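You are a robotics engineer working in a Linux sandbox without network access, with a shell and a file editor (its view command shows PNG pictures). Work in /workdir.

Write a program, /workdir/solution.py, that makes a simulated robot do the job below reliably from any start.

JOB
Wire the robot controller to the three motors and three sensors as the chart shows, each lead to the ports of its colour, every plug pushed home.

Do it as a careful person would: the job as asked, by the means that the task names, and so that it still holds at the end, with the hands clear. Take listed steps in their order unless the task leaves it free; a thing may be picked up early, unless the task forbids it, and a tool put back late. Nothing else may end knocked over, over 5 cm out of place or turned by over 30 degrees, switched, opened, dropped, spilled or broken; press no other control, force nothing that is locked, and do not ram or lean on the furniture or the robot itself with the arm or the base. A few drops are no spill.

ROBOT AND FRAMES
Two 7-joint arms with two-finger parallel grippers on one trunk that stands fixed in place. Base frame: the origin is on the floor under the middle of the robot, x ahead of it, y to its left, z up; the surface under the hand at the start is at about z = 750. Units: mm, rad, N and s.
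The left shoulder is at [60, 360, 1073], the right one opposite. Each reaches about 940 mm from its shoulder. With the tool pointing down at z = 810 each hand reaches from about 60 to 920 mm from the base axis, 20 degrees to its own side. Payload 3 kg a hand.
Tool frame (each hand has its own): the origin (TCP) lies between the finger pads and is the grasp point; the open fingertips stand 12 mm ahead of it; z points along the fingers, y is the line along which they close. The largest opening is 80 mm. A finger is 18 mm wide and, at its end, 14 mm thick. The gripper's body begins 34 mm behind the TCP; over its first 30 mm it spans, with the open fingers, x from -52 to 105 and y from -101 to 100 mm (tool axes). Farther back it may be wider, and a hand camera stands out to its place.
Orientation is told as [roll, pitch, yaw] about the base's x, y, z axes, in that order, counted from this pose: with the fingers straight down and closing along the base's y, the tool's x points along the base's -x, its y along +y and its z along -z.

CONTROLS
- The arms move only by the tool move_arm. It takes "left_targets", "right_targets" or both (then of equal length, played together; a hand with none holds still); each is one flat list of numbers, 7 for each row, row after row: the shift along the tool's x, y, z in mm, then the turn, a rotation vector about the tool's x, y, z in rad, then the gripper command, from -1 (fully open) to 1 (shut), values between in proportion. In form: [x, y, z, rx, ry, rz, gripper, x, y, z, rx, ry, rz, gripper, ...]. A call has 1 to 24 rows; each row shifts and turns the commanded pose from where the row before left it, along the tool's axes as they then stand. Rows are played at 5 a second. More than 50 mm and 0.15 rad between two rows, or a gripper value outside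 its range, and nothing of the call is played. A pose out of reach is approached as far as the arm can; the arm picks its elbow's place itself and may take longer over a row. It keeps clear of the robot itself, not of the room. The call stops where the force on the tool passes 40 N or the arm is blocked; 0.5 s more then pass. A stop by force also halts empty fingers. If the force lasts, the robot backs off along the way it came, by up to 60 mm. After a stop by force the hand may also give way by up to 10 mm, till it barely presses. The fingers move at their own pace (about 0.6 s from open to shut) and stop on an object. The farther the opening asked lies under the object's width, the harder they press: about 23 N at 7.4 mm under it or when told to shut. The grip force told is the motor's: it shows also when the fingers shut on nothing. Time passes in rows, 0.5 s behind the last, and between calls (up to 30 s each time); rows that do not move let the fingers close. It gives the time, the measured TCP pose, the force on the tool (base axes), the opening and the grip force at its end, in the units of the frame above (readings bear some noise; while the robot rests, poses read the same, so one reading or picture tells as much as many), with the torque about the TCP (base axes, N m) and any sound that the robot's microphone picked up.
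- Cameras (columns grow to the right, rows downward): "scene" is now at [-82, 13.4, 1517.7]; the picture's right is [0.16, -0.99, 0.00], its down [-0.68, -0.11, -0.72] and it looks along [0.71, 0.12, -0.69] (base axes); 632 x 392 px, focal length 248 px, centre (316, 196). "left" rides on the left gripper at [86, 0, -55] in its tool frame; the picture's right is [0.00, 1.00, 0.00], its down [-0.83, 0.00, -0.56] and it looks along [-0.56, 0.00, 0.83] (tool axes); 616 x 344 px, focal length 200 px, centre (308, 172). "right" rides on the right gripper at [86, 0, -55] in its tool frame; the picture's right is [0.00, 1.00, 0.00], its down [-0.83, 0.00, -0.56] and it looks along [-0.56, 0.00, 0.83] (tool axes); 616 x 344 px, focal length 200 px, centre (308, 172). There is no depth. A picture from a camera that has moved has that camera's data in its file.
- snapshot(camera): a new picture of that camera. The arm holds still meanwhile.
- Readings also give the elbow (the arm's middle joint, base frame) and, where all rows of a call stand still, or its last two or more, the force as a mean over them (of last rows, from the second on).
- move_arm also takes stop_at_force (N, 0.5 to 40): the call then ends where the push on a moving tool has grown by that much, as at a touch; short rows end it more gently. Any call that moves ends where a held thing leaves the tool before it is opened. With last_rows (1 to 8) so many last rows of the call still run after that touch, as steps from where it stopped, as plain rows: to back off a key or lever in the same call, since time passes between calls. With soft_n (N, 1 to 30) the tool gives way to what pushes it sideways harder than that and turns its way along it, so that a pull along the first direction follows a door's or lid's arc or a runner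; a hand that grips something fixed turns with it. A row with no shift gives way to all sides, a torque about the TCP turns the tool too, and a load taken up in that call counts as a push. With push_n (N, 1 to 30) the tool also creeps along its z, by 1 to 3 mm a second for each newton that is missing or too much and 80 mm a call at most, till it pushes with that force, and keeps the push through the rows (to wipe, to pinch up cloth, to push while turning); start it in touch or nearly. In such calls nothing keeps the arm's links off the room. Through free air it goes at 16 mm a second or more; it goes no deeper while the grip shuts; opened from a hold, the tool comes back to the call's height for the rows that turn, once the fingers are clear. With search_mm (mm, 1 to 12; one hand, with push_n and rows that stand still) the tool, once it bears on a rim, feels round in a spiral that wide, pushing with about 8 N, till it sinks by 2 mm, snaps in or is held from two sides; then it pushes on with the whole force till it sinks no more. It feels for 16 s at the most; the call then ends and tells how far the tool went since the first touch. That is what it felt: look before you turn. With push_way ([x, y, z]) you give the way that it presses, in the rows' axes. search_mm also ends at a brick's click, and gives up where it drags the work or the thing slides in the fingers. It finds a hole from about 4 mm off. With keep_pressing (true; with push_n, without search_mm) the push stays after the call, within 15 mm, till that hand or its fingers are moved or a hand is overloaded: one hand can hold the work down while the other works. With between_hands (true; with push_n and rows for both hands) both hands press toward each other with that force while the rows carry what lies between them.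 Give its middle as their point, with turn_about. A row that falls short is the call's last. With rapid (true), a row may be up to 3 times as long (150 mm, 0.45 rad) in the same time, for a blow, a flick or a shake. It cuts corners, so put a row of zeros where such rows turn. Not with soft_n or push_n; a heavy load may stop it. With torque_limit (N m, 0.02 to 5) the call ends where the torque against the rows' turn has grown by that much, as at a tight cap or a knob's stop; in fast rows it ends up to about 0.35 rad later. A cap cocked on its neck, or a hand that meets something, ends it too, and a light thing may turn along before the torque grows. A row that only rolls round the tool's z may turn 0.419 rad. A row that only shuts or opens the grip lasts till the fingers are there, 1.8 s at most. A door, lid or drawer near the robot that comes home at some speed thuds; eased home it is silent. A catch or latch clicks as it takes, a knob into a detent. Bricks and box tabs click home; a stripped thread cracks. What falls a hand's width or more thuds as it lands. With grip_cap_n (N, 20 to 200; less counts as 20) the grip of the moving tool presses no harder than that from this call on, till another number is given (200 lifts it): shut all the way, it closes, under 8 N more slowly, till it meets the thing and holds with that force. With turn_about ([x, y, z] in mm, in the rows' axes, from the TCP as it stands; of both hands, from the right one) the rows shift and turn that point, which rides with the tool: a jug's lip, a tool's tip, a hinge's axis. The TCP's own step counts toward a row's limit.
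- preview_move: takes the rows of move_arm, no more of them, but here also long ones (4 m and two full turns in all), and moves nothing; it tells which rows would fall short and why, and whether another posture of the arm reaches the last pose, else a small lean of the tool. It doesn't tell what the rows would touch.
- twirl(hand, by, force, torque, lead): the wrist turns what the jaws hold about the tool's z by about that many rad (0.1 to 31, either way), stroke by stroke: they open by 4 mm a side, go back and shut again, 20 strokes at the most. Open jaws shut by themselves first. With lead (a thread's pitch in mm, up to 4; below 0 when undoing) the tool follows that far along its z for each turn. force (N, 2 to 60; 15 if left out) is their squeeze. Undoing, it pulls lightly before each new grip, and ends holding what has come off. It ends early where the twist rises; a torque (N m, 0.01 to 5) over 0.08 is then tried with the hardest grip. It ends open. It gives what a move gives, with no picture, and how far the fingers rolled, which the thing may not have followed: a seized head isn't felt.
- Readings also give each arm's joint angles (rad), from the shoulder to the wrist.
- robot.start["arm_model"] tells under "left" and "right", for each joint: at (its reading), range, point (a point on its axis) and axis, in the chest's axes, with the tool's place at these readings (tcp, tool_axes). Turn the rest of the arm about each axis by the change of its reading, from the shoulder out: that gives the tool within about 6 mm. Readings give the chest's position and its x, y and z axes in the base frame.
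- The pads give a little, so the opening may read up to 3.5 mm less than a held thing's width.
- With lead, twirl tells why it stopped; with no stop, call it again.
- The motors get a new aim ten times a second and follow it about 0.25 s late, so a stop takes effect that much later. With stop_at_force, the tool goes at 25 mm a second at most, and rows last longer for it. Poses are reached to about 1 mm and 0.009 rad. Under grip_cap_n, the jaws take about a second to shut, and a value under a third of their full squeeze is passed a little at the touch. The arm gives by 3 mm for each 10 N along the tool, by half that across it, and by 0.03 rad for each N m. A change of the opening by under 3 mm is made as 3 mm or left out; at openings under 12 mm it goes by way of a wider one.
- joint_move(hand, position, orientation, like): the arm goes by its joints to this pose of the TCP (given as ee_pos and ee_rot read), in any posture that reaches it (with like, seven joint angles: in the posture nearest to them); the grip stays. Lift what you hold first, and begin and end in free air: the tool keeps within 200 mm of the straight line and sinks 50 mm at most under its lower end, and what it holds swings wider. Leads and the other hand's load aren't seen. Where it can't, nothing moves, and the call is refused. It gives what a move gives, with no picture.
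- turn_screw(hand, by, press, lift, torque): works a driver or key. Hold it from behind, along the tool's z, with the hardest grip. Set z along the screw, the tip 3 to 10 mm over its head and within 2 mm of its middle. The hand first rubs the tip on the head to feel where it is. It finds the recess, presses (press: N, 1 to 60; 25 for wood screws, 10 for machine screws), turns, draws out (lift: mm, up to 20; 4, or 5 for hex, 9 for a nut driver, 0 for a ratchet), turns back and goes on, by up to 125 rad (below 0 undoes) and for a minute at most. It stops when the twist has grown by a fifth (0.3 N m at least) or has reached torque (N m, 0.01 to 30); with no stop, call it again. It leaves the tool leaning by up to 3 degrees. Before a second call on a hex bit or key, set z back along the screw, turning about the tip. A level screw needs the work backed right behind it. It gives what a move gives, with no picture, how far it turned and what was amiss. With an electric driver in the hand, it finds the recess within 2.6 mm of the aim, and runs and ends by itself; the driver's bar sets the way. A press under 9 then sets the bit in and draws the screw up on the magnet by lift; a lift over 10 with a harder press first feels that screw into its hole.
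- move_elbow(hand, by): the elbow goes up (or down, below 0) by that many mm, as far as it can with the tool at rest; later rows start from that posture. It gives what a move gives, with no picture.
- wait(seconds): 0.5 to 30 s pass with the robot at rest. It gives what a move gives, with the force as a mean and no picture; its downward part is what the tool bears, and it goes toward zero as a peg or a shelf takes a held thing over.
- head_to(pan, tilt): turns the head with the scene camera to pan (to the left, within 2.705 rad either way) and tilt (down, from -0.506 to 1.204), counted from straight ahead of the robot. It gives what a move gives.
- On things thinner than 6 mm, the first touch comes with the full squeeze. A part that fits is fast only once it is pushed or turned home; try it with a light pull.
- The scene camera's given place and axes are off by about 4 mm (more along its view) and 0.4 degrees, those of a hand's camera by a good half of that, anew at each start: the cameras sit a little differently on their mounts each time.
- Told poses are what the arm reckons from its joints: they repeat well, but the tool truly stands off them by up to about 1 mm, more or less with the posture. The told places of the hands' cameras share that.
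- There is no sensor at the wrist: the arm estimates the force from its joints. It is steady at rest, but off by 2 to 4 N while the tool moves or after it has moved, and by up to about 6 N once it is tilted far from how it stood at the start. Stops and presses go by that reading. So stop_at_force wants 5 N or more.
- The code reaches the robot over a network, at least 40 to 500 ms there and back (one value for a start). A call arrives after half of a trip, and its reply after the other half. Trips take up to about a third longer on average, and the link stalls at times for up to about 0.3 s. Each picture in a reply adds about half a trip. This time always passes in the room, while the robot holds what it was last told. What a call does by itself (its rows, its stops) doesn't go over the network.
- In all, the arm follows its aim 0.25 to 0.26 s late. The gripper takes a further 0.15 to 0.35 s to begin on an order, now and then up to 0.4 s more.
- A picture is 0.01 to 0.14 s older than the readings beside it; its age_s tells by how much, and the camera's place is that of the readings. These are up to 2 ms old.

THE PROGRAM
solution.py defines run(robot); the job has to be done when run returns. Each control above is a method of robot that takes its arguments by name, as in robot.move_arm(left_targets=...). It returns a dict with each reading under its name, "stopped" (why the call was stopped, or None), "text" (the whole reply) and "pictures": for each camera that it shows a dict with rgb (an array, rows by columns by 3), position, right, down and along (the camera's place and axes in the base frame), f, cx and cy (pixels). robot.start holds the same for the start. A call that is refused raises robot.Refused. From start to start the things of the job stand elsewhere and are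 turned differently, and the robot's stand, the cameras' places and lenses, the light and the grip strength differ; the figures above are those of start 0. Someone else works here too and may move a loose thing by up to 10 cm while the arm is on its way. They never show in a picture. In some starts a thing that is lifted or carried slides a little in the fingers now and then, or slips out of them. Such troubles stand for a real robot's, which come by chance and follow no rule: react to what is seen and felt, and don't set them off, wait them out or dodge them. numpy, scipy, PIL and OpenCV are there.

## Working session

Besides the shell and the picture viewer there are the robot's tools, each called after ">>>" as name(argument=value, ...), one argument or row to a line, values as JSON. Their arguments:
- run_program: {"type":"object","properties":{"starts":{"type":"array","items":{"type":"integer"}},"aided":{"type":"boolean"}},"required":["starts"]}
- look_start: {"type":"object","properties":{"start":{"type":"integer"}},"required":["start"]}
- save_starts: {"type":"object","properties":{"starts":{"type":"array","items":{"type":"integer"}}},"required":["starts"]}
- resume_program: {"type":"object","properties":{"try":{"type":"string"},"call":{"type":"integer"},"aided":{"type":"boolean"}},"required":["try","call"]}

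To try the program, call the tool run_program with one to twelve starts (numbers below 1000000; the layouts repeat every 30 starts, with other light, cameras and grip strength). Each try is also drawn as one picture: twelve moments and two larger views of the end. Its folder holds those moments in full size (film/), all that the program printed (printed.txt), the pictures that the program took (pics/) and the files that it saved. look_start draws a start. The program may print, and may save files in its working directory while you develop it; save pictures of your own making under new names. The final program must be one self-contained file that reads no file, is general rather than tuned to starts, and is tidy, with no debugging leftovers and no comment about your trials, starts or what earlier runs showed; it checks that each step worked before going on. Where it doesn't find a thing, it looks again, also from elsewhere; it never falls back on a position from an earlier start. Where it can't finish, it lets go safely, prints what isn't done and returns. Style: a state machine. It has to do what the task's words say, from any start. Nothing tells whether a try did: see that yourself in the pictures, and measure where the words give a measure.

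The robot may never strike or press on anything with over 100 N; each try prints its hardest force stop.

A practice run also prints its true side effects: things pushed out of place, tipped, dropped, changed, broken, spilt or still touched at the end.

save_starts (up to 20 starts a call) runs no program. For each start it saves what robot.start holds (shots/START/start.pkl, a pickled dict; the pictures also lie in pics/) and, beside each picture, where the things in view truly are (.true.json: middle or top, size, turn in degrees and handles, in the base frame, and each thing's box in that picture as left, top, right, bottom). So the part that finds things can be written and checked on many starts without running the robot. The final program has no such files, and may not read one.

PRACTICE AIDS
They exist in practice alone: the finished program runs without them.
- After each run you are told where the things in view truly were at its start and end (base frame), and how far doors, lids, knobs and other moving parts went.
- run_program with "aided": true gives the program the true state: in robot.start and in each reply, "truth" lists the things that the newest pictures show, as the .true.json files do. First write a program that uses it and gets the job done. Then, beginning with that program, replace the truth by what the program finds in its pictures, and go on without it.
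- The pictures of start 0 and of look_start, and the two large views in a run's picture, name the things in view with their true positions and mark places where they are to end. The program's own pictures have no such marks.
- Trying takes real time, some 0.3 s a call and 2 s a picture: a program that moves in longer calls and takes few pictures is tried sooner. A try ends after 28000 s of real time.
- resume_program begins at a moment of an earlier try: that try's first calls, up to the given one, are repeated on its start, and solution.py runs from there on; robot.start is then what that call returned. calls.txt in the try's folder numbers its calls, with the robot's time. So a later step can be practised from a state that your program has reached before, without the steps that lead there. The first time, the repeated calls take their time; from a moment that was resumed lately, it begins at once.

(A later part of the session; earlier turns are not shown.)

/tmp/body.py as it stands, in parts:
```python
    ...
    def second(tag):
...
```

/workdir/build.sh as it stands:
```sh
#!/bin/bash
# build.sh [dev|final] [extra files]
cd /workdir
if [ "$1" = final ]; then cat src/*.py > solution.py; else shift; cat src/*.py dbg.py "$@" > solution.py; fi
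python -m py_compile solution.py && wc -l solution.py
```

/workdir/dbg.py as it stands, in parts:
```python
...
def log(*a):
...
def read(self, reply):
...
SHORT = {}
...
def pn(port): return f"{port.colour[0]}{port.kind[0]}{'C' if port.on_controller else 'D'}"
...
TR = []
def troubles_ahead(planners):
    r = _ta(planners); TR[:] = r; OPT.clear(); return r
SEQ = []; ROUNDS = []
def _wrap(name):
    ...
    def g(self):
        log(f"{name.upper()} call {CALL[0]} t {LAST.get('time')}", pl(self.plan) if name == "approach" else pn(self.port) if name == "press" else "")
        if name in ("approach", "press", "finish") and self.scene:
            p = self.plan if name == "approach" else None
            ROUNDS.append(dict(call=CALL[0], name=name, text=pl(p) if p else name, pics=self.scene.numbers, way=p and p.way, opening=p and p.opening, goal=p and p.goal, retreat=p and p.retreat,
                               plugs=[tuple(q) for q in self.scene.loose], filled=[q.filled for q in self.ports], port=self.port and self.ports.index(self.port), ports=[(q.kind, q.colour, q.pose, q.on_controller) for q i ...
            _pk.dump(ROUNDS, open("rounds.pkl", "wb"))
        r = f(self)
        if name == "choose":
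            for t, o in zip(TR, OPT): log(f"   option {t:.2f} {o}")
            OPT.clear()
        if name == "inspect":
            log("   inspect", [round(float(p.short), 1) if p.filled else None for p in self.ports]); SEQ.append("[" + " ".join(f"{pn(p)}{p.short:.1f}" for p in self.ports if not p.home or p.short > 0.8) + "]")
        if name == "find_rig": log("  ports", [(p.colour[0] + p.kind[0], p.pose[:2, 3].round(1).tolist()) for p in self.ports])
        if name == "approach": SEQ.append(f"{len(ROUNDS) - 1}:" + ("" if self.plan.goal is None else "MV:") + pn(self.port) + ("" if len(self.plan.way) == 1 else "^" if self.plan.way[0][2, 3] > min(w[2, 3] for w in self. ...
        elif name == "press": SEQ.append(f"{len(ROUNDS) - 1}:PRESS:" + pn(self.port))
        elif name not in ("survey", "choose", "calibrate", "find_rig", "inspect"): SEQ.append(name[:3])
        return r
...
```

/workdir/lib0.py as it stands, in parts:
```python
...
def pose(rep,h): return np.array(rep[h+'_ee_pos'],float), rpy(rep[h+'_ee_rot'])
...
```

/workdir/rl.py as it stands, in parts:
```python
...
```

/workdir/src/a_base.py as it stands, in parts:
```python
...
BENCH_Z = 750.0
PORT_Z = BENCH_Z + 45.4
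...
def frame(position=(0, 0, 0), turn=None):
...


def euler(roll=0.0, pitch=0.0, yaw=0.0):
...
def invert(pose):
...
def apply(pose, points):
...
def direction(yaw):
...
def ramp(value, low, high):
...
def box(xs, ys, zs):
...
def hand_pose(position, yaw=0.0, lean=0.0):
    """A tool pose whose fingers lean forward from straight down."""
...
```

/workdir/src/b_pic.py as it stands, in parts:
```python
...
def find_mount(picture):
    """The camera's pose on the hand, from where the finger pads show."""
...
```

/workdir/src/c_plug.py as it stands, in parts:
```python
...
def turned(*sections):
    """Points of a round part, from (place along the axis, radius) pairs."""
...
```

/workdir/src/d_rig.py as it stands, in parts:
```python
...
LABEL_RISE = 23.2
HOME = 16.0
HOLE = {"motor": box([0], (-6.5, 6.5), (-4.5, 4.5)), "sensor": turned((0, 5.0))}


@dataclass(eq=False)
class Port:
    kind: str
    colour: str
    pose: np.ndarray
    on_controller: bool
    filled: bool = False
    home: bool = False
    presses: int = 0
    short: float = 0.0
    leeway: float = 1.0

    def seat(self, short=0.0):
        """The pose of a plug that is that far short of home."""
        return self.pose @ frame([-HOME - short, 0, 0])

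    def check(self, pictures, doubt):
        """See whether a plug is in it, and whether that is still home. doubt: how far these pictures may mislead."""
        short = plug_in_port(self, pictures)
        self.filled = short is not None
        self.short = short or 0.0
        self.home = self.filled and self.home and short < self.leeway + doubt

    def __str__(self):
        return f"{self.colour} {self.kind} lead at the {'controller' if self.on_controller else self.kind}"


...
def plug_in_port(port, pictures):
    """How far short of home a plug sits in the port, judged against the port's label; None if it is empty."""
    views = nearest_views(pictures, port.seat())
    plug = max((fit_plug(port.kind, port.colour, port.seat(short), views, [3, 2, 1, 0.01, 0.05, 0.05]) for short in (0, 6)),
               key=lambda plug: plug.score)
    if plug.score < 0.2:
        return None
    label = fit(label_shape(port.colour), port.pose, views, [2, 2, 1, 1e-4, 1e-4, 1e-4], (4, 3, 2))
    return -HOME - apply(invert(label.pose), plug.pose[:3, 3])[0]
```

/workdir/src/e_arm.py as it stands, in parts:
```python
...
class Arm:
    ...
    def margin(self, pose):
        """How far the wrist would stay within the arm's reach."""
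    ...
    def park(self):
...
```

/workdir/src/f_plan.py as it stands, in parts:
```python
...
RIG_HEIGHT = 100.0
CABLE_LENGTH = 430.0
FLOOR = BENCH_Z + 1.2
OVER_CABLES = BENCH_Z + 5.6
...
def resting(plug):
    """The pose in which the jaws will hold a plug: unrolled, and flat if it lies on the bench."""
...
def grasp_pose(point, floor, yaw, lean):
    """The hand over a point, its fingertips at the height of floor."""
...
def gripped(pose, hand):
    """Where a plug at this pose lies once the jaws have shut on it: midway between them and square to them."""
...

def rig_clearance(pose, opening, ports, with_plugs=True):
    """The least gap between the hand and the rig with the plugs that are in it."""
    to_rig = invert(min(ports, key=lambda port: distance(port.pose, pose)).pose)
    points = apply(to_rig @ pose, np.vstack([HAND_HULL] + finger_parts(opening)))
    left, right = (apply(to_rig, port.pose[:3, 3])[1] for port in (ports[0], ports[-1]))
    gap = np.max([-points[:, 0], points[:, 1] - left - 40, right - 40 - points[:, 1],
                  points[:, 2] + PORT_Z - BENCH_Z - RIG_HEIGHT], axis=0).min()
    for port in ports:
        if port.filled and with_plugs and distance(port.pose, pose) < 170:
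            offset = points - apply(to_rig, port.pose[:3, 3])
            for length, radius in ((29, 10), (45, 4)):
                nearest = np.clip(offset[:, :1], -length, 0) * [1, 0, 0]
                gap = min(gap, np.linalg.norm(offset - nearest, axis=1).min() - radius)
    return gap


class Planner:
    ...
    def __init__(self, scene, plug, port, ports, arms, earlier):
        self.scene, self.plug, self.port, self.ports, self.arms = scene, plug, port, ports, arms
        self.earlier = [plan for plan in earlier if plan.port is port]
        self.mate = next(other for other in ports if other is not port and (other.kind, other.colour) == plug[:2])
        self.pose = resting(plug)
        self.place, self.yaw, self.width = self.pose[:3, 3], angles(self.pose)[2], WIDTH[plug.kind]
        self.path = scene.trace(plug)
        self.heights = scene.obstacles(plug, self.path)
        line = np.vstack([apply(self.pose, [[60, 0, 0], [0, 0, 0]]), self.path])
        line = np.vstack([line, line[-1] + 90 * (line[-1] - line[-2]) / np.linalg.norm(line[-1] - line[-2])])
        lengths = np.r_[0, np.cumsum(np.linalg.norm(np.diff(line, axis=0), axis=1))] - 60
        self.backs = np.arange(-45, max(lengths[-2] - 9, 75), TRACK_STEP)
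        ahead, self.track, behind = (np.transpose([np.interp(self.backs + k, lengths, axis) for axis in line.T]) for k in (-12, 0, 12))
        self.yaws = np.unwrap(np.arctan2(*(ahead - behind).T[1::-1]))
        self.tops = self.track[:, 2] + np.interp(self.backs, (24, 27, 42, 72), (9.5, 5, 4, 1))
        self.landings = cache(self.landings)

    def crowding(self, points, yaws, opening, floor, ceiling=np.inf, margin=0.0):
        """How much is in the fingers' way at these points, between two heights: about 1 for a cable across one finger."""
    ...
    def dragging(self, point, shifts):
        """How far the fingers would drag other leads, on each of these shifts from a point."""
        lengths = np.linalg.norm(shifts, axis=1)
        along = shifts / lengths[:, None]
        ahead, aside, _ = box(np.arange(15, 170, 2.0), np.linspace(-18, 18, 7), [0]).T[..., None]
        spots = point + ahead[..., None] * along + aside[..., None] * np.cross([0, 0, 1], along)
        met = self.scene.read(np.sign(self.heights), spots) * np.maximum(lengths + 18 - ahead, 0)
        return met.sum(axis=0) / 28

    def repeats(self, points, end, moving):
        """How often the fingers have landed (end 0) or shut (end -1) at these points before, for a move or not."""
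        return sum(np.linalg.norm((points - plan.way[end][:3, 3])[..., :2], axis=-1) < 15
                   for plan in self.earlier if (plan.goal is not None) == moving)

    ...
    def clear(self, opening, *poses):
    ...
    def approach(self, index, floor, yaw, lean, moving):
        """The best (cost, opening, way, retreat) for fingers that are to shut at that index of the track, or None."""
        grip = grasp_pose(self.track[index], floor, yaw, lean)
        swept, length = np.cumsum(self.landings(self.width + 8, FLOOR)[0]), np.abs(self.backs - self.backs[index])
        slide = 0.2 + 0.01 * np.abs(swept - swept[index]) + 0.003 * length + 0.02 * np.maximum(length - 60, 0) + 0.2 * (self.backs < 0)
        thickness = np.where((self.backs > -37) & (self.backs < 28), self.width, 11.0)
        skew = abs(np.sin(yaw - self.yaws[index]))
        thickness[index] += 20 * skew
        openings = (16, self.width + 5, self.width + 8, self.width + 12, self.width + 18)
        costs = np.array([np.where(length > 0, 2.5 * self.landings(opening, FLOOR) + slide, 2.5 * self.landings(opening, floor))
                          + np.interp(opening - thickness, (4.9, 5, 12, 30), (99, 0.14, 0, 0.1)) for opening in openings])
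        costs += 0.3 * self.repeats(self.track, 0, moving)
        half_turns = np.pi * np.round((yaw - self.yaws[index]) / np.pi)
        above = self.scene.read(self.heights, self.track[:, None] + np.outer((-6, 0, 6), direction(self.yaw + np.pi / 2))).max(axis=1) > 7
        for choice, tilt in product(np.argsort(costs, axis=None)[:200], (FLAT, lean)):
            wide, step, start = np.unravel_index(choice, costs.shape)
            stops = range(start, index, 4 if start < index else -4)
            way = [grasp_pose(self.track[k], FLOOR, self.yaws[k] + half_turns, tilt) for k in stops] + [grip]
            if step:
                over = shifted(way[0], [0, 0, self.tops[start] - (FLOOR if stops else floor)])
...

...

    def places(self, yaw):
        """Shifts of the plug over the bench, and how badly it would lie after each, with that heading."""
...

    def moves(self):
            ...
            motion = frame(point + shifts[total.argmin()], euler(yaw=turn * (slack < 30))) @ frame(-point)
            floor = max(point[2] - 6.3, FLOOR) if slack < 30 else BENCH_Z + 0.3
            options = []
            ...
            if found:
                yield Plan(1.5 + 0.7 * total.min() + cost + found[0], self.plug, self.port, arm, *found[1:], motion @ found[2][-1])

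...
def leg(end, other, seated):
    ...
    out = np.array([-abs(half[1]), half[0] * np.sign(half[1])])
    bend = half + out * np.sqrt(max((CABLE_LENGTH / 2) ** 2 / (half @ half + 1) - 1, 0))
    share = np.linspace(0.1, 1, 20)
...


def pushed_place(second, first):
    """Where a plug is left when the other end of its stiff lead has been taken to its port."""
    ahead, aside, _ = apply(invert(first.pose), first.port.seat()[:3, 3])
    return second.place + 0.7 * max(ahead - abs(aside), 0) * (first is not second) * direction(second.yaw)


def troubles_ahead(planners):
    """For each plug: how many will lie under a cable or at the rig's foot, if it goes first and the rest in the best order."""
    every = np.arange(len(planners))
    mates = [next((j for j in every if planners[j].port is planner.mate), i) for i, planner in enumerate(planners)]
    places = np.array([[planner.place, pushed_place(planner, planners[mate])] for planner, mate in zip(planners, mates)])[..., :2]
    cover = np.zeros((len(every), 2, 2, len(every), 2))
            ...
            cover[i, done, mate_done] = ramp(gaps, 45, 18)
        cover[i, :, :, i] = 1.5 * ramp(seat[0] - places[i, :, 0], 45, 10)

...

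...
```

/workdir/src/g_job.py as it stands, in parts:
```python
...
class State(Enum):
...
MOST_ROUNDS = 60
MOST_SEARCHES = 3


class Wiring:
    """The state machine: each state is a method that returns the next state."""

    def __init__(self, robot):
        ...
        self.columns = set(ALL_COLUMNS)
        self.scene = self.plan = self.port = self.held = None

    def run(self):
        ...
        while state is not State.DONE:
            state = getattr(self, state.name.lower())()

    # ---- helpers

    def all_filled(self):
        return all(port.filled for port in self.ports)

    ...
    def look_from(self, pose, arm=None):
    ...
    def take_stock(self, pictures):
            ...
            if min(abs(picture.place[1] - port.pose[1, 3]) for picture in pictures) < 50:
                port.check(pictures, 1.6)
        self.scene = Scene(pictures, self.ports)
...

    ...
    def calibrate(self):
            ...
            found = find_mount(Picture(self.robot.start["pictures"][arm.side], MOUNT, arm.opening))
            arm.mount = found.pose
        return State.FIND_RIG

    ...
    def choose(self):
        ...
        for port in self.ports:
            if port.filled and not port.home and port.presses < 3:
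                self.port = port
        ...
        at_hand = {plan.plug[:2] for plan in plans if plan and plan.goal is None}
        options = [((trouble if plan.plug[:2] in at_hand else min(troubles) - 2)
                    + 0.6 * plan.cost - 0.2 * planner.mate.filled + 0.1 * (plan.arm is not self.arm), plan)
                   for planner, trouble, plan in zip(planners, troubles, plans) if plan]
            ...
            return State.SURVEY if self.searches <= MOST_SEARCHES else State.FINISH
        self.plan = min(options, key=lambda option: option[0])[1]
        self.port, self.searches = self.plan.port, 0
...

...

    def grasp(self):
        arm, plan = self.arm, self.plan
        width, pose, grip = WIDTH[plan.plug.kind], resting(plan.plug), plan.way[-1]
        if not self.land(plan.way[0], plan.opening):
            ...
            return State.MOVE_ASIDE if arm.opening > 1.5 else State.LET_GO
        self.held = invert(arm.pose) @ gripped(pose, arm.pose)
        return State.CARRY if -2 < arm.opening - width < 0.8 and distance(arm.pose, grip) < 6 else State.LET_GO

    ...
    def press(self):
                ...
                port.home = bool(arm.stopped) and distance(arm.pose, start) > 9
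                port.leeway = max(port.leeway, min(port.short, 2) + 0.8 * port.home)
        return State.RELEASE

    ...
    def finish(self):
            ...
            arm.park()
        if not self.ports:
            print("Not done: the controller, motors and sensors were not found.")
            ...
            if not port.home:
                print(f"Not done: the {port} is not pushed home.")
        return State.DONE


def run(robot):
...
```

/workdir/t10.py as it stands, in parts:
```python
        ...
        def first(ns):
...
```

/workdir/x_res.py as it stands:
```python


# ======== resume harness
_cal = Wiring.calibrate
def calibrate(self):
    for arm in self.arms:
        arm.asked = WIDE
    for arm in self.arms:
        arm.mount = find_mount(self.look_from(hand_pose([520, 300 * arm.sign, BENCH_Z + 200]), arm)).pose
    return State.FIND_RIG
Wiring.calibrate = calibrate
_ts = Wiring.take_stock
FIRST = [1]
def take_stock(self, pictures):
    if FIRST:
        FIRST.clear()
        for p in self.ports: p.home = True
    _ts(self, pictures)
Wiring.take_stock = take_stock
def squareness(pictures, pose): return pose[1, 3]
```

```bash
cd /workdir; python - <<'EOF'
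import glob,re
for f in sorted(glob.glob('runs/019_*/log.txt')+glob.glob('runs/025_*/log.txt')):
    L=open(f).read().split('\n'); st=None
    for i,l in enumerate(L):
        m=re.match(r'([A-Z_]+) call',l)
        if m:
            if m.group(1)=='APPROACH': ap=l
            if st=='GRASP' and mv is not None and abs(mv[0])>6: print(f[5:-8],ap.split()[5],'land',ap.split('land ')[1].split()[0],'moved',mv,sc,'->',m.group(1))
            st=m.group(1); mv=None
        m=re.search(r'score ([\d.]+) moved \[(.*)\]',l)
        if m: mv=[float(x) for x in m.group(2).split()]; sc=m.group(1)
EOF
python rl.py 25 44 15,16 | cut -c1-170; python rv.py 25:44:11-17 -c 4 -z 0.8 -h 200 -d 380
```

```text
019_start18 rmC land 69 moved [15.4, 5.6, -1.7] 0.62 -> CARRY
019_start2 rsD land 3 moved [7.8, -0.4, -1.3] 0.61 -> CARRY
019_start28 ysC land -39 moved [6.9, -1.0, 1.2] 0.04 -> CARRY
019_start28 ysD land -39 moved [-17.2, 3.1, -0.7] 0.51 -> CARRY
019_start5 ysC land -33 moved [-9.5, 4.7, -1.3] 0.54 -> CARRY
025_start44 rsC land -36 moved [-32.9, 1.2, 0.7] 0.77 -> LET_GO
025_start44 rsC land -39 moved [-33.4, -1.2, 1.5] 0.78 -> LET_GO
025_start44 rsC land -30 moved [-17.0, -2.9, 2.6] 0.83 -> LET_GO
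APPROACH call 554 rsC 0.88 l (597.0,75.4,765.4|r0 p-18 y-24) open 27.0 back 3 land -36 side 0 skew 0 ret 0
 r 8r -> (450.2,-479.1,1030.1|r0 p0 y-0) F [ 0.1 -0.9 -0.1] w 79.8 q [ 0. -0.4 -0.3 -0.2 -0.2]
 l 14r -> (597.9,75.1,821.7|r0 p-18 y-24) F [0.9 0.6 0.5] w 36.7 q [ 0.6 0.5 -0.1 0.2 -0. ]
 pic 203
 fit red sensor (600.6,73.9,757.4|r0 p1 y-23) score 0.56 moved [0.9 0.1 0.5]
GRASP call 557
 l 3r -> (632.5,59.1,814.2|r0 p-3 y-24) F [-0.9 0.9 -0.5] w 26.7 q [ 0.6 0.6 -0.1 0.1 -0. ]
 l 6r 8 -> (634.1,59.7,785.8|r0 p-3 y-24) F [-0.7 -0.1 0.3] w 26.7 q [ 0.6 0.7 -0.1 0.1 -0. ]
 l 12r 8 -> (633.7,59.0,763.6|r-1 p-3 y-25) F [-1.2 -0.1 0.3] w 26.7 q [ 0.6 0.8 -0.1 0.1 -0. ]
 l 2r -> (633.6,59.0,763.7|r-1 p-3 y-25) F [-1.2 -0.1 0.2] w 26.7 q [ 0.6 0.8 -0.1 0.1 -0. ]
 l 17r 10 -> (597.8,74.6,766.0|r0 p-18 y-23) F [-1. 0.4 0.2] w 26.7 q [ 0.6 0.7 -0.1 0.2 -0. ]
 pic 204
 fit red sensor (570.9,88.1,757.9|r-1 p0 y-25) score 0.77 moved [-32.9 1.2 0.7]
 l 12r 10 -> (568.9,88.0,764.9|r0 p-18 y-23) F [ 1.6 -1. 2.2] w 26.7 q [ 0.6 0.6 -0.1 0.2 -0. ]
 l 2r -> (568.6,88.5,764.9|r0 p-18 y-23) F [-0.8 -0.6 0.5] w 7.5 q [ 0.6 0.6 -0.1 0.2 -0. ]
LET_GO call 565
 l 2r -> (568.7,88.5,764.9|r0 p-18 y-23) F [-0.5 -0.4 0.1] w 22.6 q [ 0.6 0.6 -0.1 0.2 -0. ]
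 l 29r 6 -> (599.1,88.2,879.7|r0 p-18 y-23) F [-1.7 1.4 -1.6] w 22.6 q [ 0.6 0.4 -0.1 0.1 -0. ]
APPROACH call 584 rsC 0.89 l (538.4,105.8,765.4|r0 p-18 y-29) open 23.0 back 3 land -39 side 0 skew 0 ret 0
 l 9r -> (537.9,106.3,821.0|r0 p-18 y-30) F [-1.8 0.5 0.3] w 37.1 q [ 0.6 0.4 -0. 0.4 -0.3]
 pic 212
 fit red sensor (540.8,103.1,757.6|r1 p0 y-29) score 0.61 moved [ 0.4 -1.2 0.6]
GRASP call 586
 l 3r -> (575.0,84.2,813.8|r0 p-3 y-29) F [-2.2 1.3 0.5] w 23.0 q [ 0.7 0.5 -0.2 0.2 -0.2]
 l 6r 8 -> (574.7,84.3,784.6|r0 p-3 y-29) F [-1.9 1.1 0.4] w 23.0 q [ 0.7 0.6 -0.2 0.3 -0.2]
 l 11r 8 -> (574.6,84.8,763.6|r0 p-3 y-29) F [-1.5 -0.3 0.6] w 23.0 q [ 0.7 0.6 -0.2 0.3 -0.2]
 l 2r -> (574.8,84.8,763.8|r0 p-3 y-29) F [-1.3 -0.4 0.5] w 23.0 q [ 0.7 0.6 -0.2 0.3 -0.2]
 l 17r 10 -> (538.0,104.3,765.4|r0 p-18 y-29) F [ 0.7 -0.8 1.3] w 23.1 q [ 0.5 0.6 0.1 0.4 -0.4]
 pic 213
 fit red sensor (511.0,118.3,758.4|r2 p-1 y-27) score 0.78 moved [-33.4 -1.2 1.5]
 l 12r 10 -> (508.8,119.5,765.4|r0 p-18 y-29) F [ 0.1 0.6 -0.6] w 23.0 q [ 0.4 0.5 0.1 0.4 -0.4]
 l 2r -> (508.9,119.6,765.4|r0 p-18 y-29) F [ 0.1 1. -0.4] w 7.5 q [ 0.4 0.5 0.1 0.4 -0.4]
LET_GO call 594
 l 2r -> (508.9,119.6,765.4|r0 p-18 y-29) F [ 0. 0.9 -0.6] w 22.5 q [ 0.4 0.5 0.1 0.4 -0.4]
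 l 29r 6 -> (539.5,119.2,879.4|r0 p-18 y-29) F [-1.6 0.3 -0.5] w 22.5 q [ 0.7 0.2 -0.2 0.3 -0.3]
```

View /workdir/v/a.png

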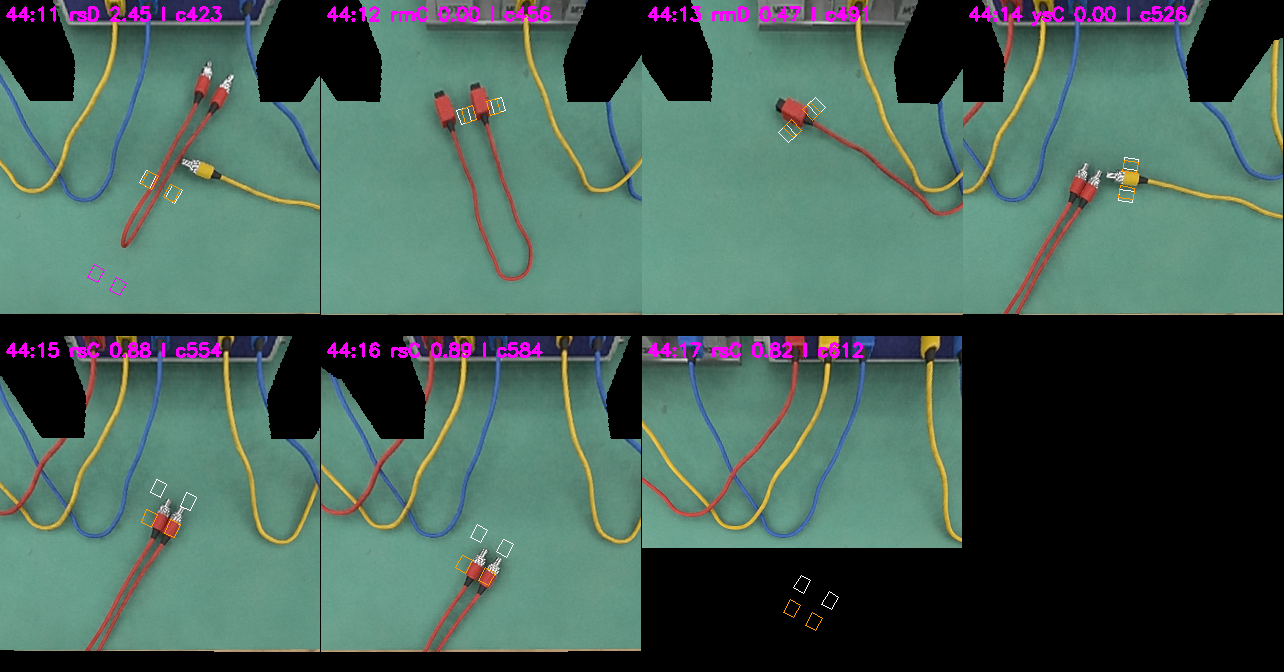

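```bash
cd /workdir; python - <<'EOF'
import re
def sub(path, old, new):
    s=open(path).read(); assert s.count(old)==1,(path,old,s.count(old)); open(path,'w').write(s.replace(old,new))
F='src/f_plan.py'; G='src/g_job.py'; D='src/d_rig.py'
# ---- inspection
sub(D,'''    short: float = 0.0
    leeway: float = 1.0
''','')
sub(D,'''        self.short = short or 0.0
        self.home = self.filled and self.home and short < self.leeway + doubt''','''        self.home = self.filled and self.home and short < 0.7 + 0.2 * self.presses + doubt''')
sub(D,'''    return -HOME - apply(invert(label.pose), plug.pose[:3, 3])[0]''','''    return -HOME - apply(invert(label.pose), plug.pose[:3, 3])[0] + OUTLINE_BIAS[port.colour] + OUTLINE_BIAS[port.kind] + PANEL * port.on_controller''')
sub(D,'''HOME = 16.0
''','''HOME = 16.0
PANEL = 0.8
OUTLINE_BIAS = {"red": 0.35, "yellow": -0.2, "blue": 0.1, "motor": 0.0, "sensor": 0.55}
''')
sub(D,'''HOLE = {"motor": box([0], (-6.5, 6.5), (-4.5, 4.5)), "sensor": turned((0, 5.0))}
''','')
sub(G,'port.check(pictures, 1.6)','port.check(pictures, 2.3)')
sub(G,'''                port.leeway = max(port.leeway, min(port.short, 2) + 0.8 * port.home)
''','')
sub(G,'port.presses < 3','port.presses < MOST_PRESSES')
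sub(G,'MOST_SEARCHES = 3\n','''MOST_SEARCHES = 3
MOST_PRESSES = 4
AFTER_REFUSAL = {State.CALIBRATE: State.FIND_RIG, State.FIND_RIG: State.FINISH, State.GRASP: State.LET_GO,
                 State.MOVE_ASIDE: State.LET_GO, State.CARRY: State.PUT_BACK, State.INSERT: State.PUT_BACK,
                 State.PUT_BACK: State.LET_GO, State.PRESS: State.RELEASE, State.FINISH: State.DONE}
''')
sub(G,'''            state = getattr(self, state.name.lower())()
''','''            try:
                state = getattr(self, state.name.lower())()
            except self.robot.Refused as refusal:
                print(f"A call was refused: {refusal}")
                state = AFTER_REFUSAL.get(state, State.SURVEY)
''')
sub(G,'''            arm.mount = found.pose
''','''            if found.support < 0.7:
                picture = self.look_from(hand_pose([540, 250 * arm.sign, BENCH_Z + 190]), arm)
                found = max(found, find_mount(picture), key=lambda result: result.support)
            arm.mount = found.pose
''')
sub(G,'''        for arm in self.arms:
            arm.park()
        if not self.ports:''','''        if not self.ports:''')
sub(G,'''is not pushed home.")
''','''is not pushed home.")
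        for arm in self.arms:
            arm.park()
''')
# ---- choice and the grip on a nose
sub(G,'min(troubles) - 2)','min(troubles) - 3)')
sub(G,'''+ 0.1 * (plan.arm is not self.arm), plan)''','''+ 0.1 * (plan.arm is not self.arm), plan, planner)''')
sub(G,'''        self.plan = min(options, key=lambda option: option[0])[1]''','''        _, self.plan, self.planner = min(options, key=lambda option: option[0])''')
sub(G,'self.scene = self.plan = self.port','self.scene = self.planner = self.plan = self.port')
sub(G,'''        self.held = invert(arm.pose) @ gripped(pose, arm.pose)
''','''        if 5 < arm.opening < width - 2:
            self.plan = plan._replace(goal=self.planner.motion(plan.plug.pose[:3, 3], 0)[1] @ plan.way[-1])
            return State.MOVE_ASIDE if self.planner.clear(width + 8, self.plan.goal) else State.LET_GO
        self.held = invert(arm.pose) @ gripped(pose, arm.pose)
''')
sub(G,'''    def grasp(self):
''','''    def grasp(self):
        """Shut the fingers on the plug. Where they catch only its nose or boot, that will do to move it aside."""
''')
# ---- planner
sub(F,'''CABLE_LENGTH = 430.0
''','''LEG = 220.0
''')
sub(F,'(CABLE_LENGTH / 2) ** 2','LEG ** 2')
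sub(F,'''        self.pose = resting(plug)
        self.place,''','''        self.side = np.sign((port.pose - self.mate.pose)[1, 3])
        self.pose = resting(plug)
        self.place,''')
sub(F,'''        self.earlier = [plan for plan in earlier if plan.port is port]''','''        self.earlier = [plan for plan in earlier if plan.port is port]''')
sub(F,'''        self.landings = cache(self.landings)
''','''        self.landings, self.places = cache(self.landings), cache(self.places)
''')
sub(F,'''        lengths = np.linalg.norm(shifts, axis=1)
        along = shifts / lengths[:, None]
        ahead, aside, _ = box(np.arange(15, 170, 2.0)''','''        lengths = np.linalg.norm(shifts, axis=1)
        along = shifts / np.maximum(lengths, 1)[:, None]
        ahead, aside, _ = box(np.arange(15, 210, 2.0)''')
sub(F,'''        """How often the fingers have landed (end 0) or shut (end -1) at these points before, for a move or not."""
        return sum(np.linalg.norm((points - plan.way[end][:3, 3])[..., :2], axis=-1) < 15
                   for plan in self.earlier if (plan.goal is not None) == moving)''','''        """How often the fingers have landed (end 0) or shut (end -1) at these points of the bench or the lead, for a move or not."""
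        def near(pose):
            return np.linalg.norm((points - pose[:3, 3])[..., :2], axis=-1) < 15

        return sum(np.maximum(near(plan.way[end]), 0.5 * near(self.pose @ invert(resting(plan.plug)) @ plan.way[end]))
                   for plan in self.earlier if (plan.goal is not None) == moving)''')
sub(F,'''np.maximum(length - 60, 0) + 0.2 * (self.backs < 0)
''','''np.maximum(length - 60, 0)
        toward_edge = ramp(self.port.pose[0, 3] - self.place[0] + 2 * length, 270, 330) * (not self.mate.filled)
        slide += (0.2 + 3 * toward_edge) * (self.backs < 0)
''')
s=open(F).read()
a=s.index('    def places(self, yaw):'); b=s.index('            floor = max(point[2] - 6.3, FLOOR) if slack < 30')
s=s[:a]+'''    def places(self):
        """Shifts and turns of the plug on the bench, and how badly it would lie after each.

        A lead that is wired at one end keeps its bend in front of that port; its free leg swings about the bend.
        """
        shifts = np.vstack([far * direction(np.linspace(0, 2 * np.pi, 24, endpoint=False)) for far in range(30, 196, 15)])
        ahead, aside, _ = apply(invert(self.mate.seat()), self.place + shifts).T
        costs = 3 * ramp(ahead, -115, -25) + 3 * ramp(ahead, -180, -260) + 0.002 * np.linalg.norm(shifts, axis=1)
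        if self.mate.filled:
            yaws = np.arctan2(aside, ahead + LEG)
            costs += 2.5 * ramp(self.side * aside + 0.6 * ahead, 45, -15) + 4 * ramp(np.hypot(ahead, aside), 260, 380)
        else:
            yaws = np.full(len(shifts), np.clip(self.yaw, -0.9, 0.9))
            costs += 0.5 * ramp(self.side * shifts @ direction(self.yaw + np.pi / 2), 30, 0)
        turns = np.clip(yaws - self.yaw, -1.2, 1.2)
        costs += sum(self.crowding(self.place + shifts, self.yaw + turns, self.width + 12, FLOOR, margin=margin) / 4 for margin in (0, 6, 14))
        pushed = grasp_pose(self.port.seat(-3)[:3, 3], PORT_Z - 6.3, 0.0, 0.38)
        able = [arm for arm in self.arms if arm.margin(pushed) > 6] or self.arms
        grips = [grasp_pose(self.place + shift, FLOOR, self.yaw + turn, 0.38) for shift, turn in zip(shifts, turns)]
        return shifts, turns, costs + [4 * ramp(max(arm.margin(grip) for arm in able), 30, -90) for grip in grips]

    def motion(self, point, slack):
        """The best (cost, motion) for fingers that hold the lead at a point, with that much cable between them and the plug.

        Such a cable can pull the plug along, but the longer it is the less it can push it sideways.
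        """
        shifts, turns, costs = self.places()
        offset = (point - self.place) * [1, 1, 0]
        pulls = shifts + Rotation.from_rotvec(np.outer(turns, [0, 0, 1])).apply(offset) - offset - 0.3 * slack * direction(self.yaw + turns)
        back = offset / max(np.linalg.norm(offset), 1)
        sway = np.linalg.norm(shifts - np.outer(np.maximum(shifts @ back, 0), back), axis=1)
        costs = costs + sway * slack ** 2 / 6e5 + 0.008 * slack + 0.025 * self.dragging(point, pulls)
        best = costs.argmin()
        return costs[best], frame(point + pulls[best], euler(yaw=turns[best])) @ frame(-point)

    def moves(self):
        """Plans that take the plug, or its cable as near to it as may be, and lay it down in a better place."""
        for index in np.flatnonzero((self.backs == 6) | (self.backs >= 24) & (self.backs % 12 == 0)):
            point, slack = self.track[index], max(self.backs[index] - 24, 0)
            trouble, motion = self.motion(point, slack)
'''+s[b:]
s=s.replace('0.7 * total.min()','0.7 * trouble')
a=s.index('def pushed_place'); b=s.index('def troubles_ahead')
s=s[:a]+'''def pushed_place(second, first):
    """Where a plug is left once the other end of its stiff lead is wired: pushed on till it is out from before that port."""
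    if first is second:
        return second.place
    seat = first.port.seat()[:3, 3]
    line = second.place - seat + np.outer(np.arange(0, 400, 4.0), direction(second.yaw + 0.2 * second.side))
    place = line[np.argmax((np.abs(line[:, 1]) > 45 - 0.65 * line[:, 0]) | (line[:, 0] > -25))]
    return seat + place * min(1, 260 / np.linalg.norm(place))


'''+s[b:]
s=s.replace('ramp(seat[0] - places[i, :, 0], 45, 10)','ramp(seat[0] - places[i, :, 0], 55, 15)')
open(F,'w').write(s)
sub('dbg.py','''[round(float(p.short), 1) if p.filled else None for p in self.ports]); SEQ.append("[" + " ".join(f"{pn(p)}{p.short:.1f}" for p in self.ports if not p.home or p.short > 0.8) + "]")''','''[round(float(SHORT[p]), 1) if p.filled else None for p in self.ports]); SEQ.append("[" + " ".join(f"{pn(p)}{SHORT[p] or 0:.1f}" for p in self.ports if not p.home or SHORT[p] > 0.7) + "]")''')
EOF
grep -n "HOLE\|CABLE_LENGTH\|leeway\|\.short" src/*.py dbg.py x_res.py; python t16.py 25:49:8,9,10,11,12,13 25:44:4,11,15,16 25:40:3,13 19:22:12,13 19:13:15 19:24:10 -c 4 -z 0.85 -h 210 -d 290
```

```text
49 8 1.1s bsC | rsC:3.6/0.3~ rsD:2.2/0.7~ ysC:2.2/0.5~ bsC:2.0/0.3
49 9 8.1s rsD | rsD:2.8/3.6~M ysC:2.6/4.0~M bsC:2.2/0.3
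49 10 7.0s ysC | rsD:1.7/4.8~M ysC:2.5/4.0~M
49 11 4.1s ysC | rsD:0.5/5.1~M ysC:0.8/4.2~M
49 12 4.5s ysC | rsD:0.0/3.1~ ysC:1.0/3.8~M
49 13 7.0s ysC | rsD:0.1/4.5~M ysC:1.1/3.9~M
44 4 7.1s ysC | rmD:4.9/0.0 rmC:4.0/0.1 ymC:4.0/0.2 bmD:3.4/0.0 bmC:3.2/0.3 rsC:3.6/0.0 rsD:3.2/0.1 ysC:4.3/4.4M
44 11 10.4s rsD | rmD:2.3/0.0 rmC:0.5/0.0 rsC:0.6/2.8M rsD:0.5/2.7~M ysC:2.6/0.0
44 15 0.8s rsC | rsC:0.6/1.0~ rsD:0.6/1.8~
44 16 1.0s rsC | rsC:0.5/3.4~ rsD:0.5/3.3~
40 3 13.1s ysC | rmD:2.9/0.7~ rmC:4.1/1.3~ ymC:3.2/0.1 bmD:3.9/0.1 bmC:3.6/0.0 rsC:3.9/0.3 rsD:2.9/0.6 ysC:3.3/3.9M bsD:2.9/0.0
40 13 2.6s ysC | ysC:0.0/4.6~M
22 12 1.6s ysC | ysC:0.0/6.5~M
22 13 1.1s ysC | ysC:0.5/5.6~M
13 15 5.8s ymC | rmC:3.9/1.2~ ymC:2.9/2.8M bmD:4.0/0.2
24 10 2.5s ymD | ymD:1.9/2.8M ysC:1.9/1.2~ bsC:1.9/1.1~
```

View /workdir/v/a.png

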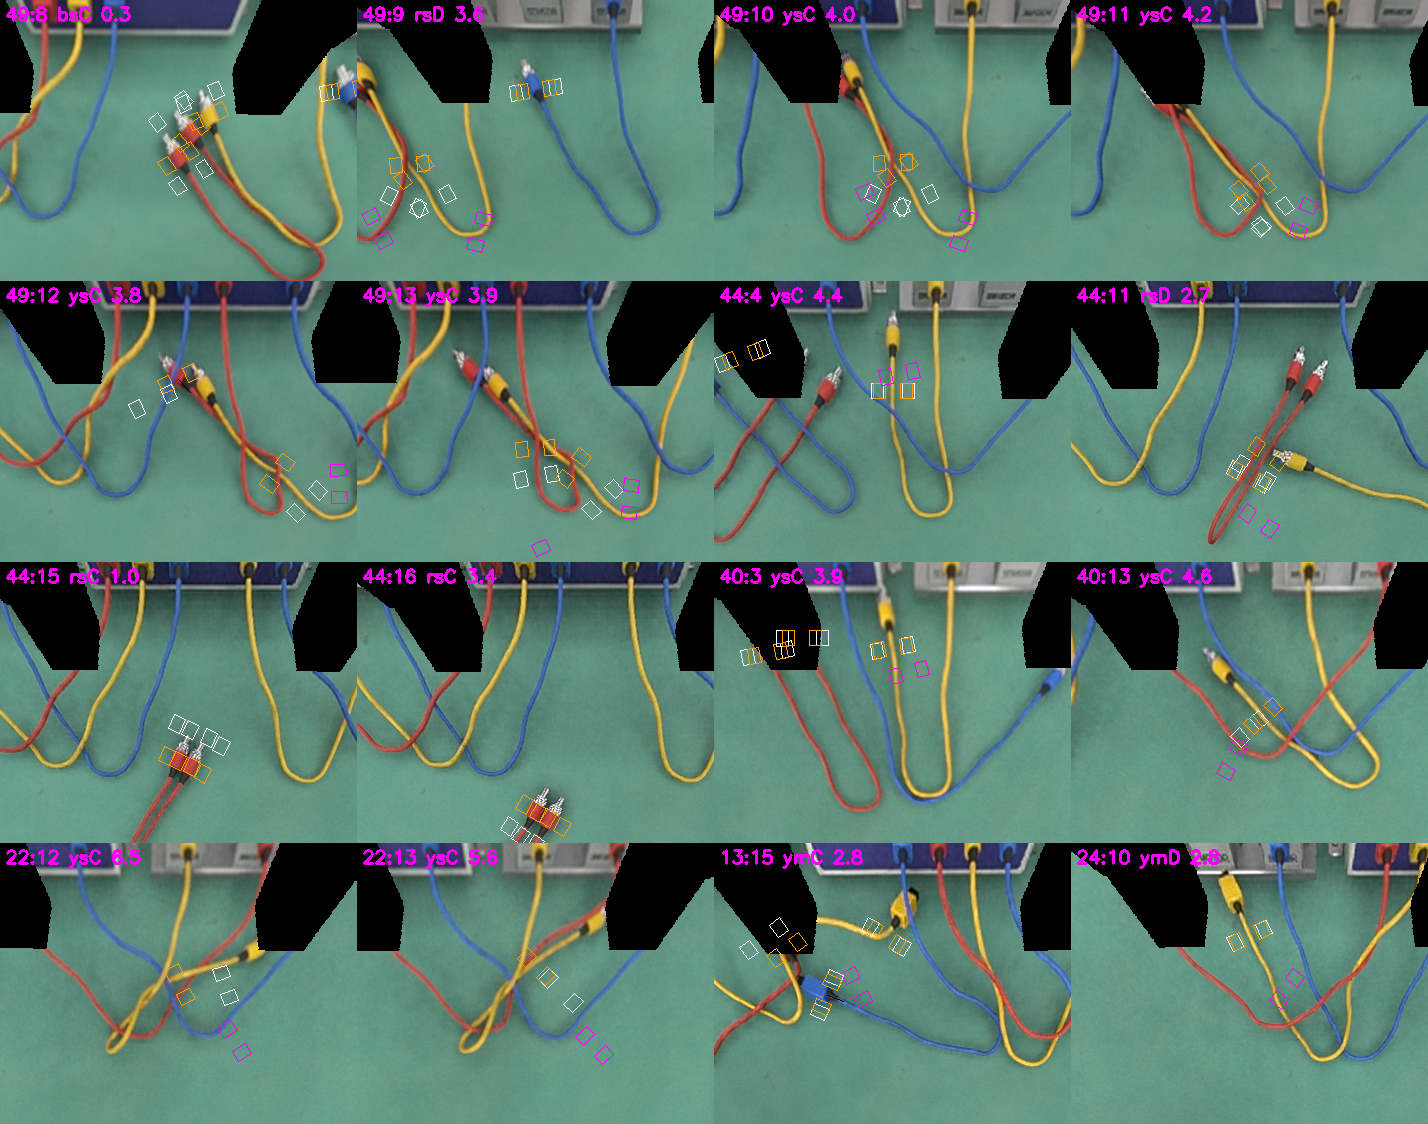

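```bash
cd /workdir; python - <<'EOF'
F='src/f_plan.py'
s=open(F).read()
a=s.index('        ahead, aside, _ = apply(invert(self.mate.seat())'); b=s.index('    def motion(self')
s=s[:a]+'''        seat, rests = self.mate.seat()[:3, 3], self.place + shifts
        ahead, aside, _ = (rests - seat).T
        if self.mate.filled:
            yaws = np.arctan2(aside, ahead + LEG)
            rests = left_at(seat, rests, yaws + 0.2 * self.side)
            costs = 2.5 * ramp(self.side * aside, 30, -10) + 4 * ramp(np.hypot(ahead, aside), 260, 380) + 0.6 * ramp(np.abs(yaws), 1.0, 1.6)
        else:
            yaws = np.full(len(shifts), np.clip(self.yaw, -0.9, 0.9))
            costs = 0.5 * ramp(self.side * shifts @ direction(self.yaw + np.pi / 2), 30, 0)
        turns = np.clip(yaws - self.yaw, -1.2, 1.2)
        costs += 4.5 * ramp(seat[0] - rests[:, 0], 115, 15) + 3 * ramp(-ahead, 180, 260) + 0.002 * np.linalg.norm(shifts, axis=1)
        costs += sum(self.crowding(rests, self.yaw + turns, self.width + 12, FLOOR, margin=margin) / 4 for margin in (0, 6, 14))
        pushed = grasp_pose(self.port.seat(-3)[:3, 3], PORT_Z - 6.3, 0.0, 0.38)
        able = [arm for arm in self.arms if arm.margin(pushed) > 6] or self.arms
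        grips = [grasp_pose(rest, FLOOR, self.yaw + turn, 0.38) for rest, turn in zip(rests, turns)]
        return shifts, turns, costs + [4 * ramp(max(arm.margin(grip) for arm in able), 30, -90) for grip in grips]

'''+s[b:]
s=s.replace('''def rig_clearance(''','''def left_at(seat, places, yaws):
    """Where plugs come to rest whose other ends are wired at a seat: the stiff lead pushes them on till they are out from before it."""
    lines = (places - seat)[:, None] + np.arange(0, 400, 4.0)[:, None] * direction(yaws)[:, None]
    free = (np.abs(lines[..., 1]) > 40 - 0.6 * lines[..., 0]) | (lines[..., 0] > -25)
    rests = lines[np.arange(len(lines)), free.argmax(axis=1)]
    return seat + rests * np.minimum(1, 260 / np.linalg.norm(rests, axis=1, keepdims=True))


def rig_clearance(''',1)
a=s.index('def pushed_place'); b=s.index('def troubles_ahead')
s=s[:a]+'''def pushed_place(second, first):
    """Where a plug is left when the other end of its lead has been taken to its port."""
    if first is second:
        return second.place
    return left_at(first.port.seat()[:3, 3], second.place[None], np.array([second.yaw + 0.2 * second.side]))[0]


'''+s[b:]
s=s.replace('1.5 * ramp(seat[0] - places[i, :, 0], 55, 15)','3 * ramp(seat[0] - places[i, :, 0], 60, 20)')
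s=s.replace('0.025 * self.dragging','0.02 * self.dragging')
open(F,'w').write(s)
EOF
python t16.py 25:49:8,9,10,12 25:44:2,3,4,8 25:40:2,3,13 19:22:12 19:13:15 19:24:10 25:38:10 25:41:9 -c 4 -z 0.85 -h 210 -d 290
```

```text
49 8 1.3s bsC | rsC:5.9/0.3~ rsD:2.9/0.7~ ysC:2.9/0.5~ bsC:2.7/0.3
49 9 9.2s rsD | rsD:5.0/3.3~M ysC:4.9/4.0~M bsC:4.5/0.3
49 10 4.2s ysC | rsD:3.4/4.9~M ysC:4.2/3.9~M
49 12 6.2s ysC | rsD:0.2/3.1~ ysC:1.2/3.9~M
44 2 9.9s bmD | rmD:9.2/0.1 rmC:6.7/0.1 ymC:6.8/0.2 bmD:6.1/0.0 bmC:6.8/0.3 rsC:6.3/0.0 rsD:6.2/0.3~ ysC:6.9/0.0 ysD:8.9/0.0 bsD:6.1/0.3
44 3 9.0s bmD | rmD:7.6/0.1 rmC:5.0/0.1 ymC:5.2/0.2 bmD:4.4/0.0 bmC:4.8/0.3 rsC:4.7/0.0 rsD:4.5/0.1 ysC:5.2/0.0 ysD:6.9/0.0
44 4 6.4s ysC | rmD:9.9/0.0 rmC:7.2/0.1 ymC:7.5/0.2 bmD:6.6/0.0 bmC:7.0/0.3 rsC:7.2/0.0 rsD:6.6/0.1 ysC:8.1/3.7M
44 8 6.1s ysC | rmD:6.3/0.0 rmC:4.0/0.0 ymC:3.0/0.2 bmD:3.7/0.3 rsC:3.2/0.1 rsD:3.0/0.2 ysC:4.0/3.4~M
40 2 11.8s bsC | rmD:6.1/0.7~ rmC:7.3/1.3~ ymC:6.5/0.1 bmD:7.1/0.1 bmC:6.8/0.0 rsC:6.8/0.0 rsD:6.1/0.2 ysC:6.3/0.3 bsC:6.1/0.0 bsD:8.0/0.0
40 3 11.1s ysC | rmD:6.5/0.7~ rmC:7.7/1.3~ ymC:6.9/0.1 bmD:7.5/0.1 bmC:7.2/0.0 rsC:7.6/0.3 rsD:6.5/0.6 ysC:6.9/3.9M bsD:6.5/0.0
40 13 1.8s ysC | ysC:0.0/4.5~M
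22 12 0.9s ysC | ysC:0.0/5.0~M
13 15 4.2s ymC | rmC:5.3/1.2~ ymC:4.3/3.0M bmD:5.4/0.2
24 10 1.7s ymD | ymD:4.2/3.0M ysC:4.2/1.2~ bsC:4.2/1.1~
38 10 4.0s bmD | rmD:6.7/0.7~ rmC:5.6/0.7~ bmD:4.6/2.3~M ysC:4.6/0.1 bsC:5.6/0.1
41 9 7.0s ysC | bmD:4.1/0.1 rsD:5.0/0.4~ ysC:4.1/3.1M bsC:4.2/0.3
```

View /workdir/v/a.png

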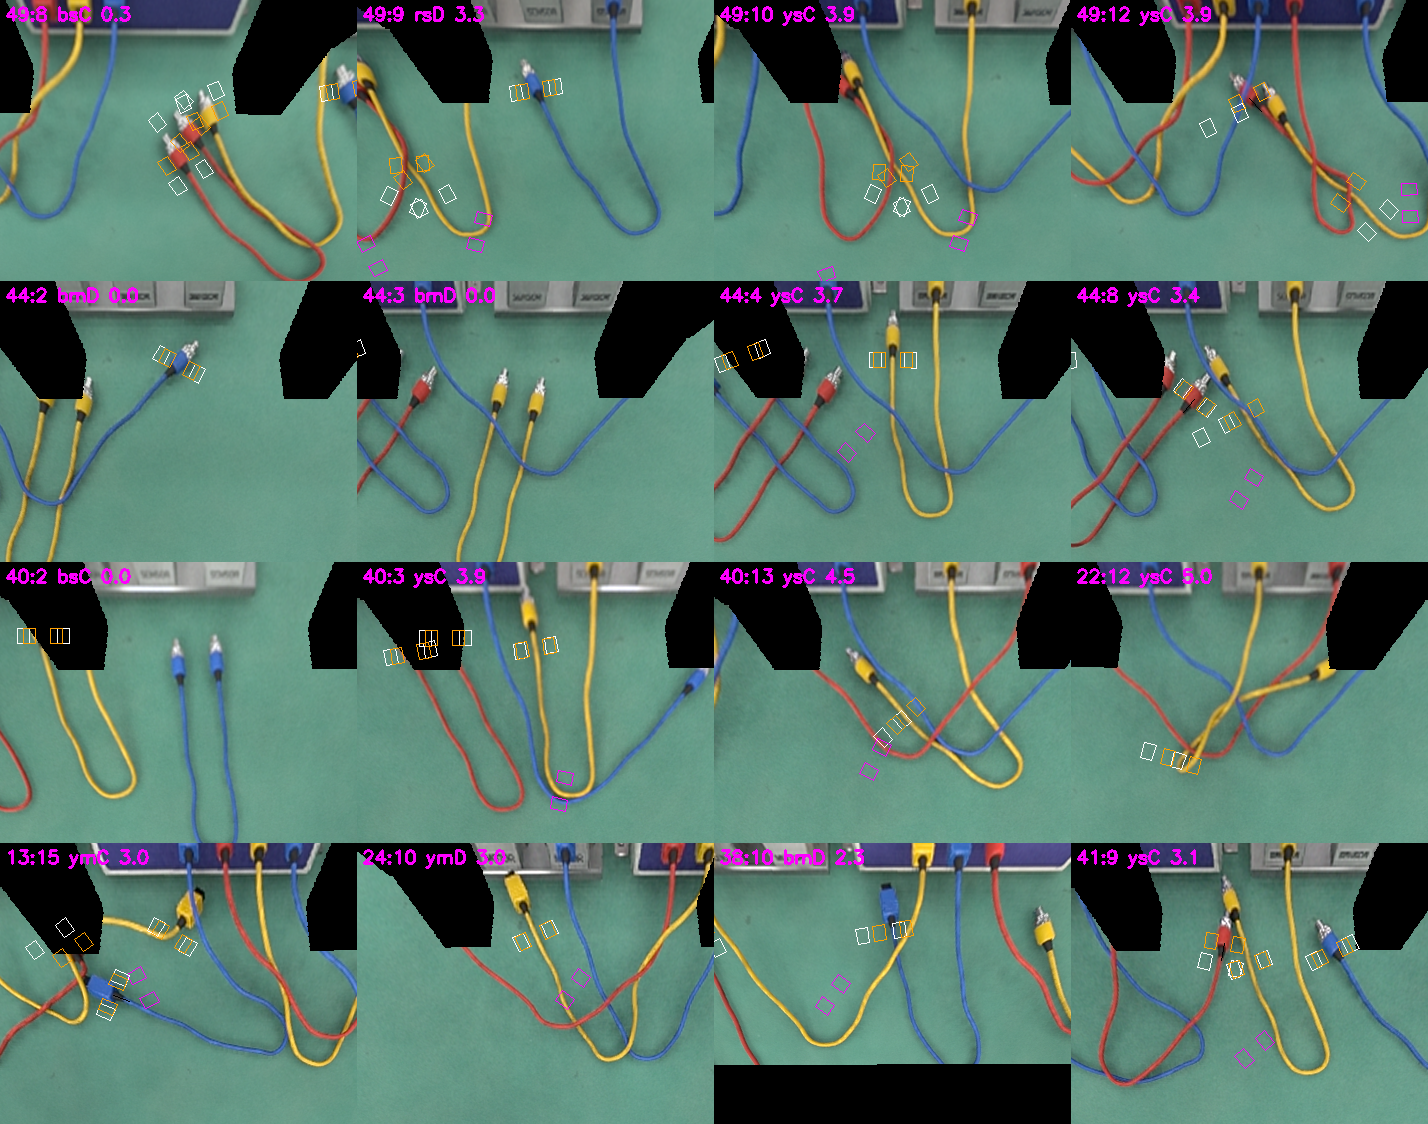

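```bash
cd /workdir; ./build.sh dev; cp -r src old/src_026
```

```text
1584 solution.py
```

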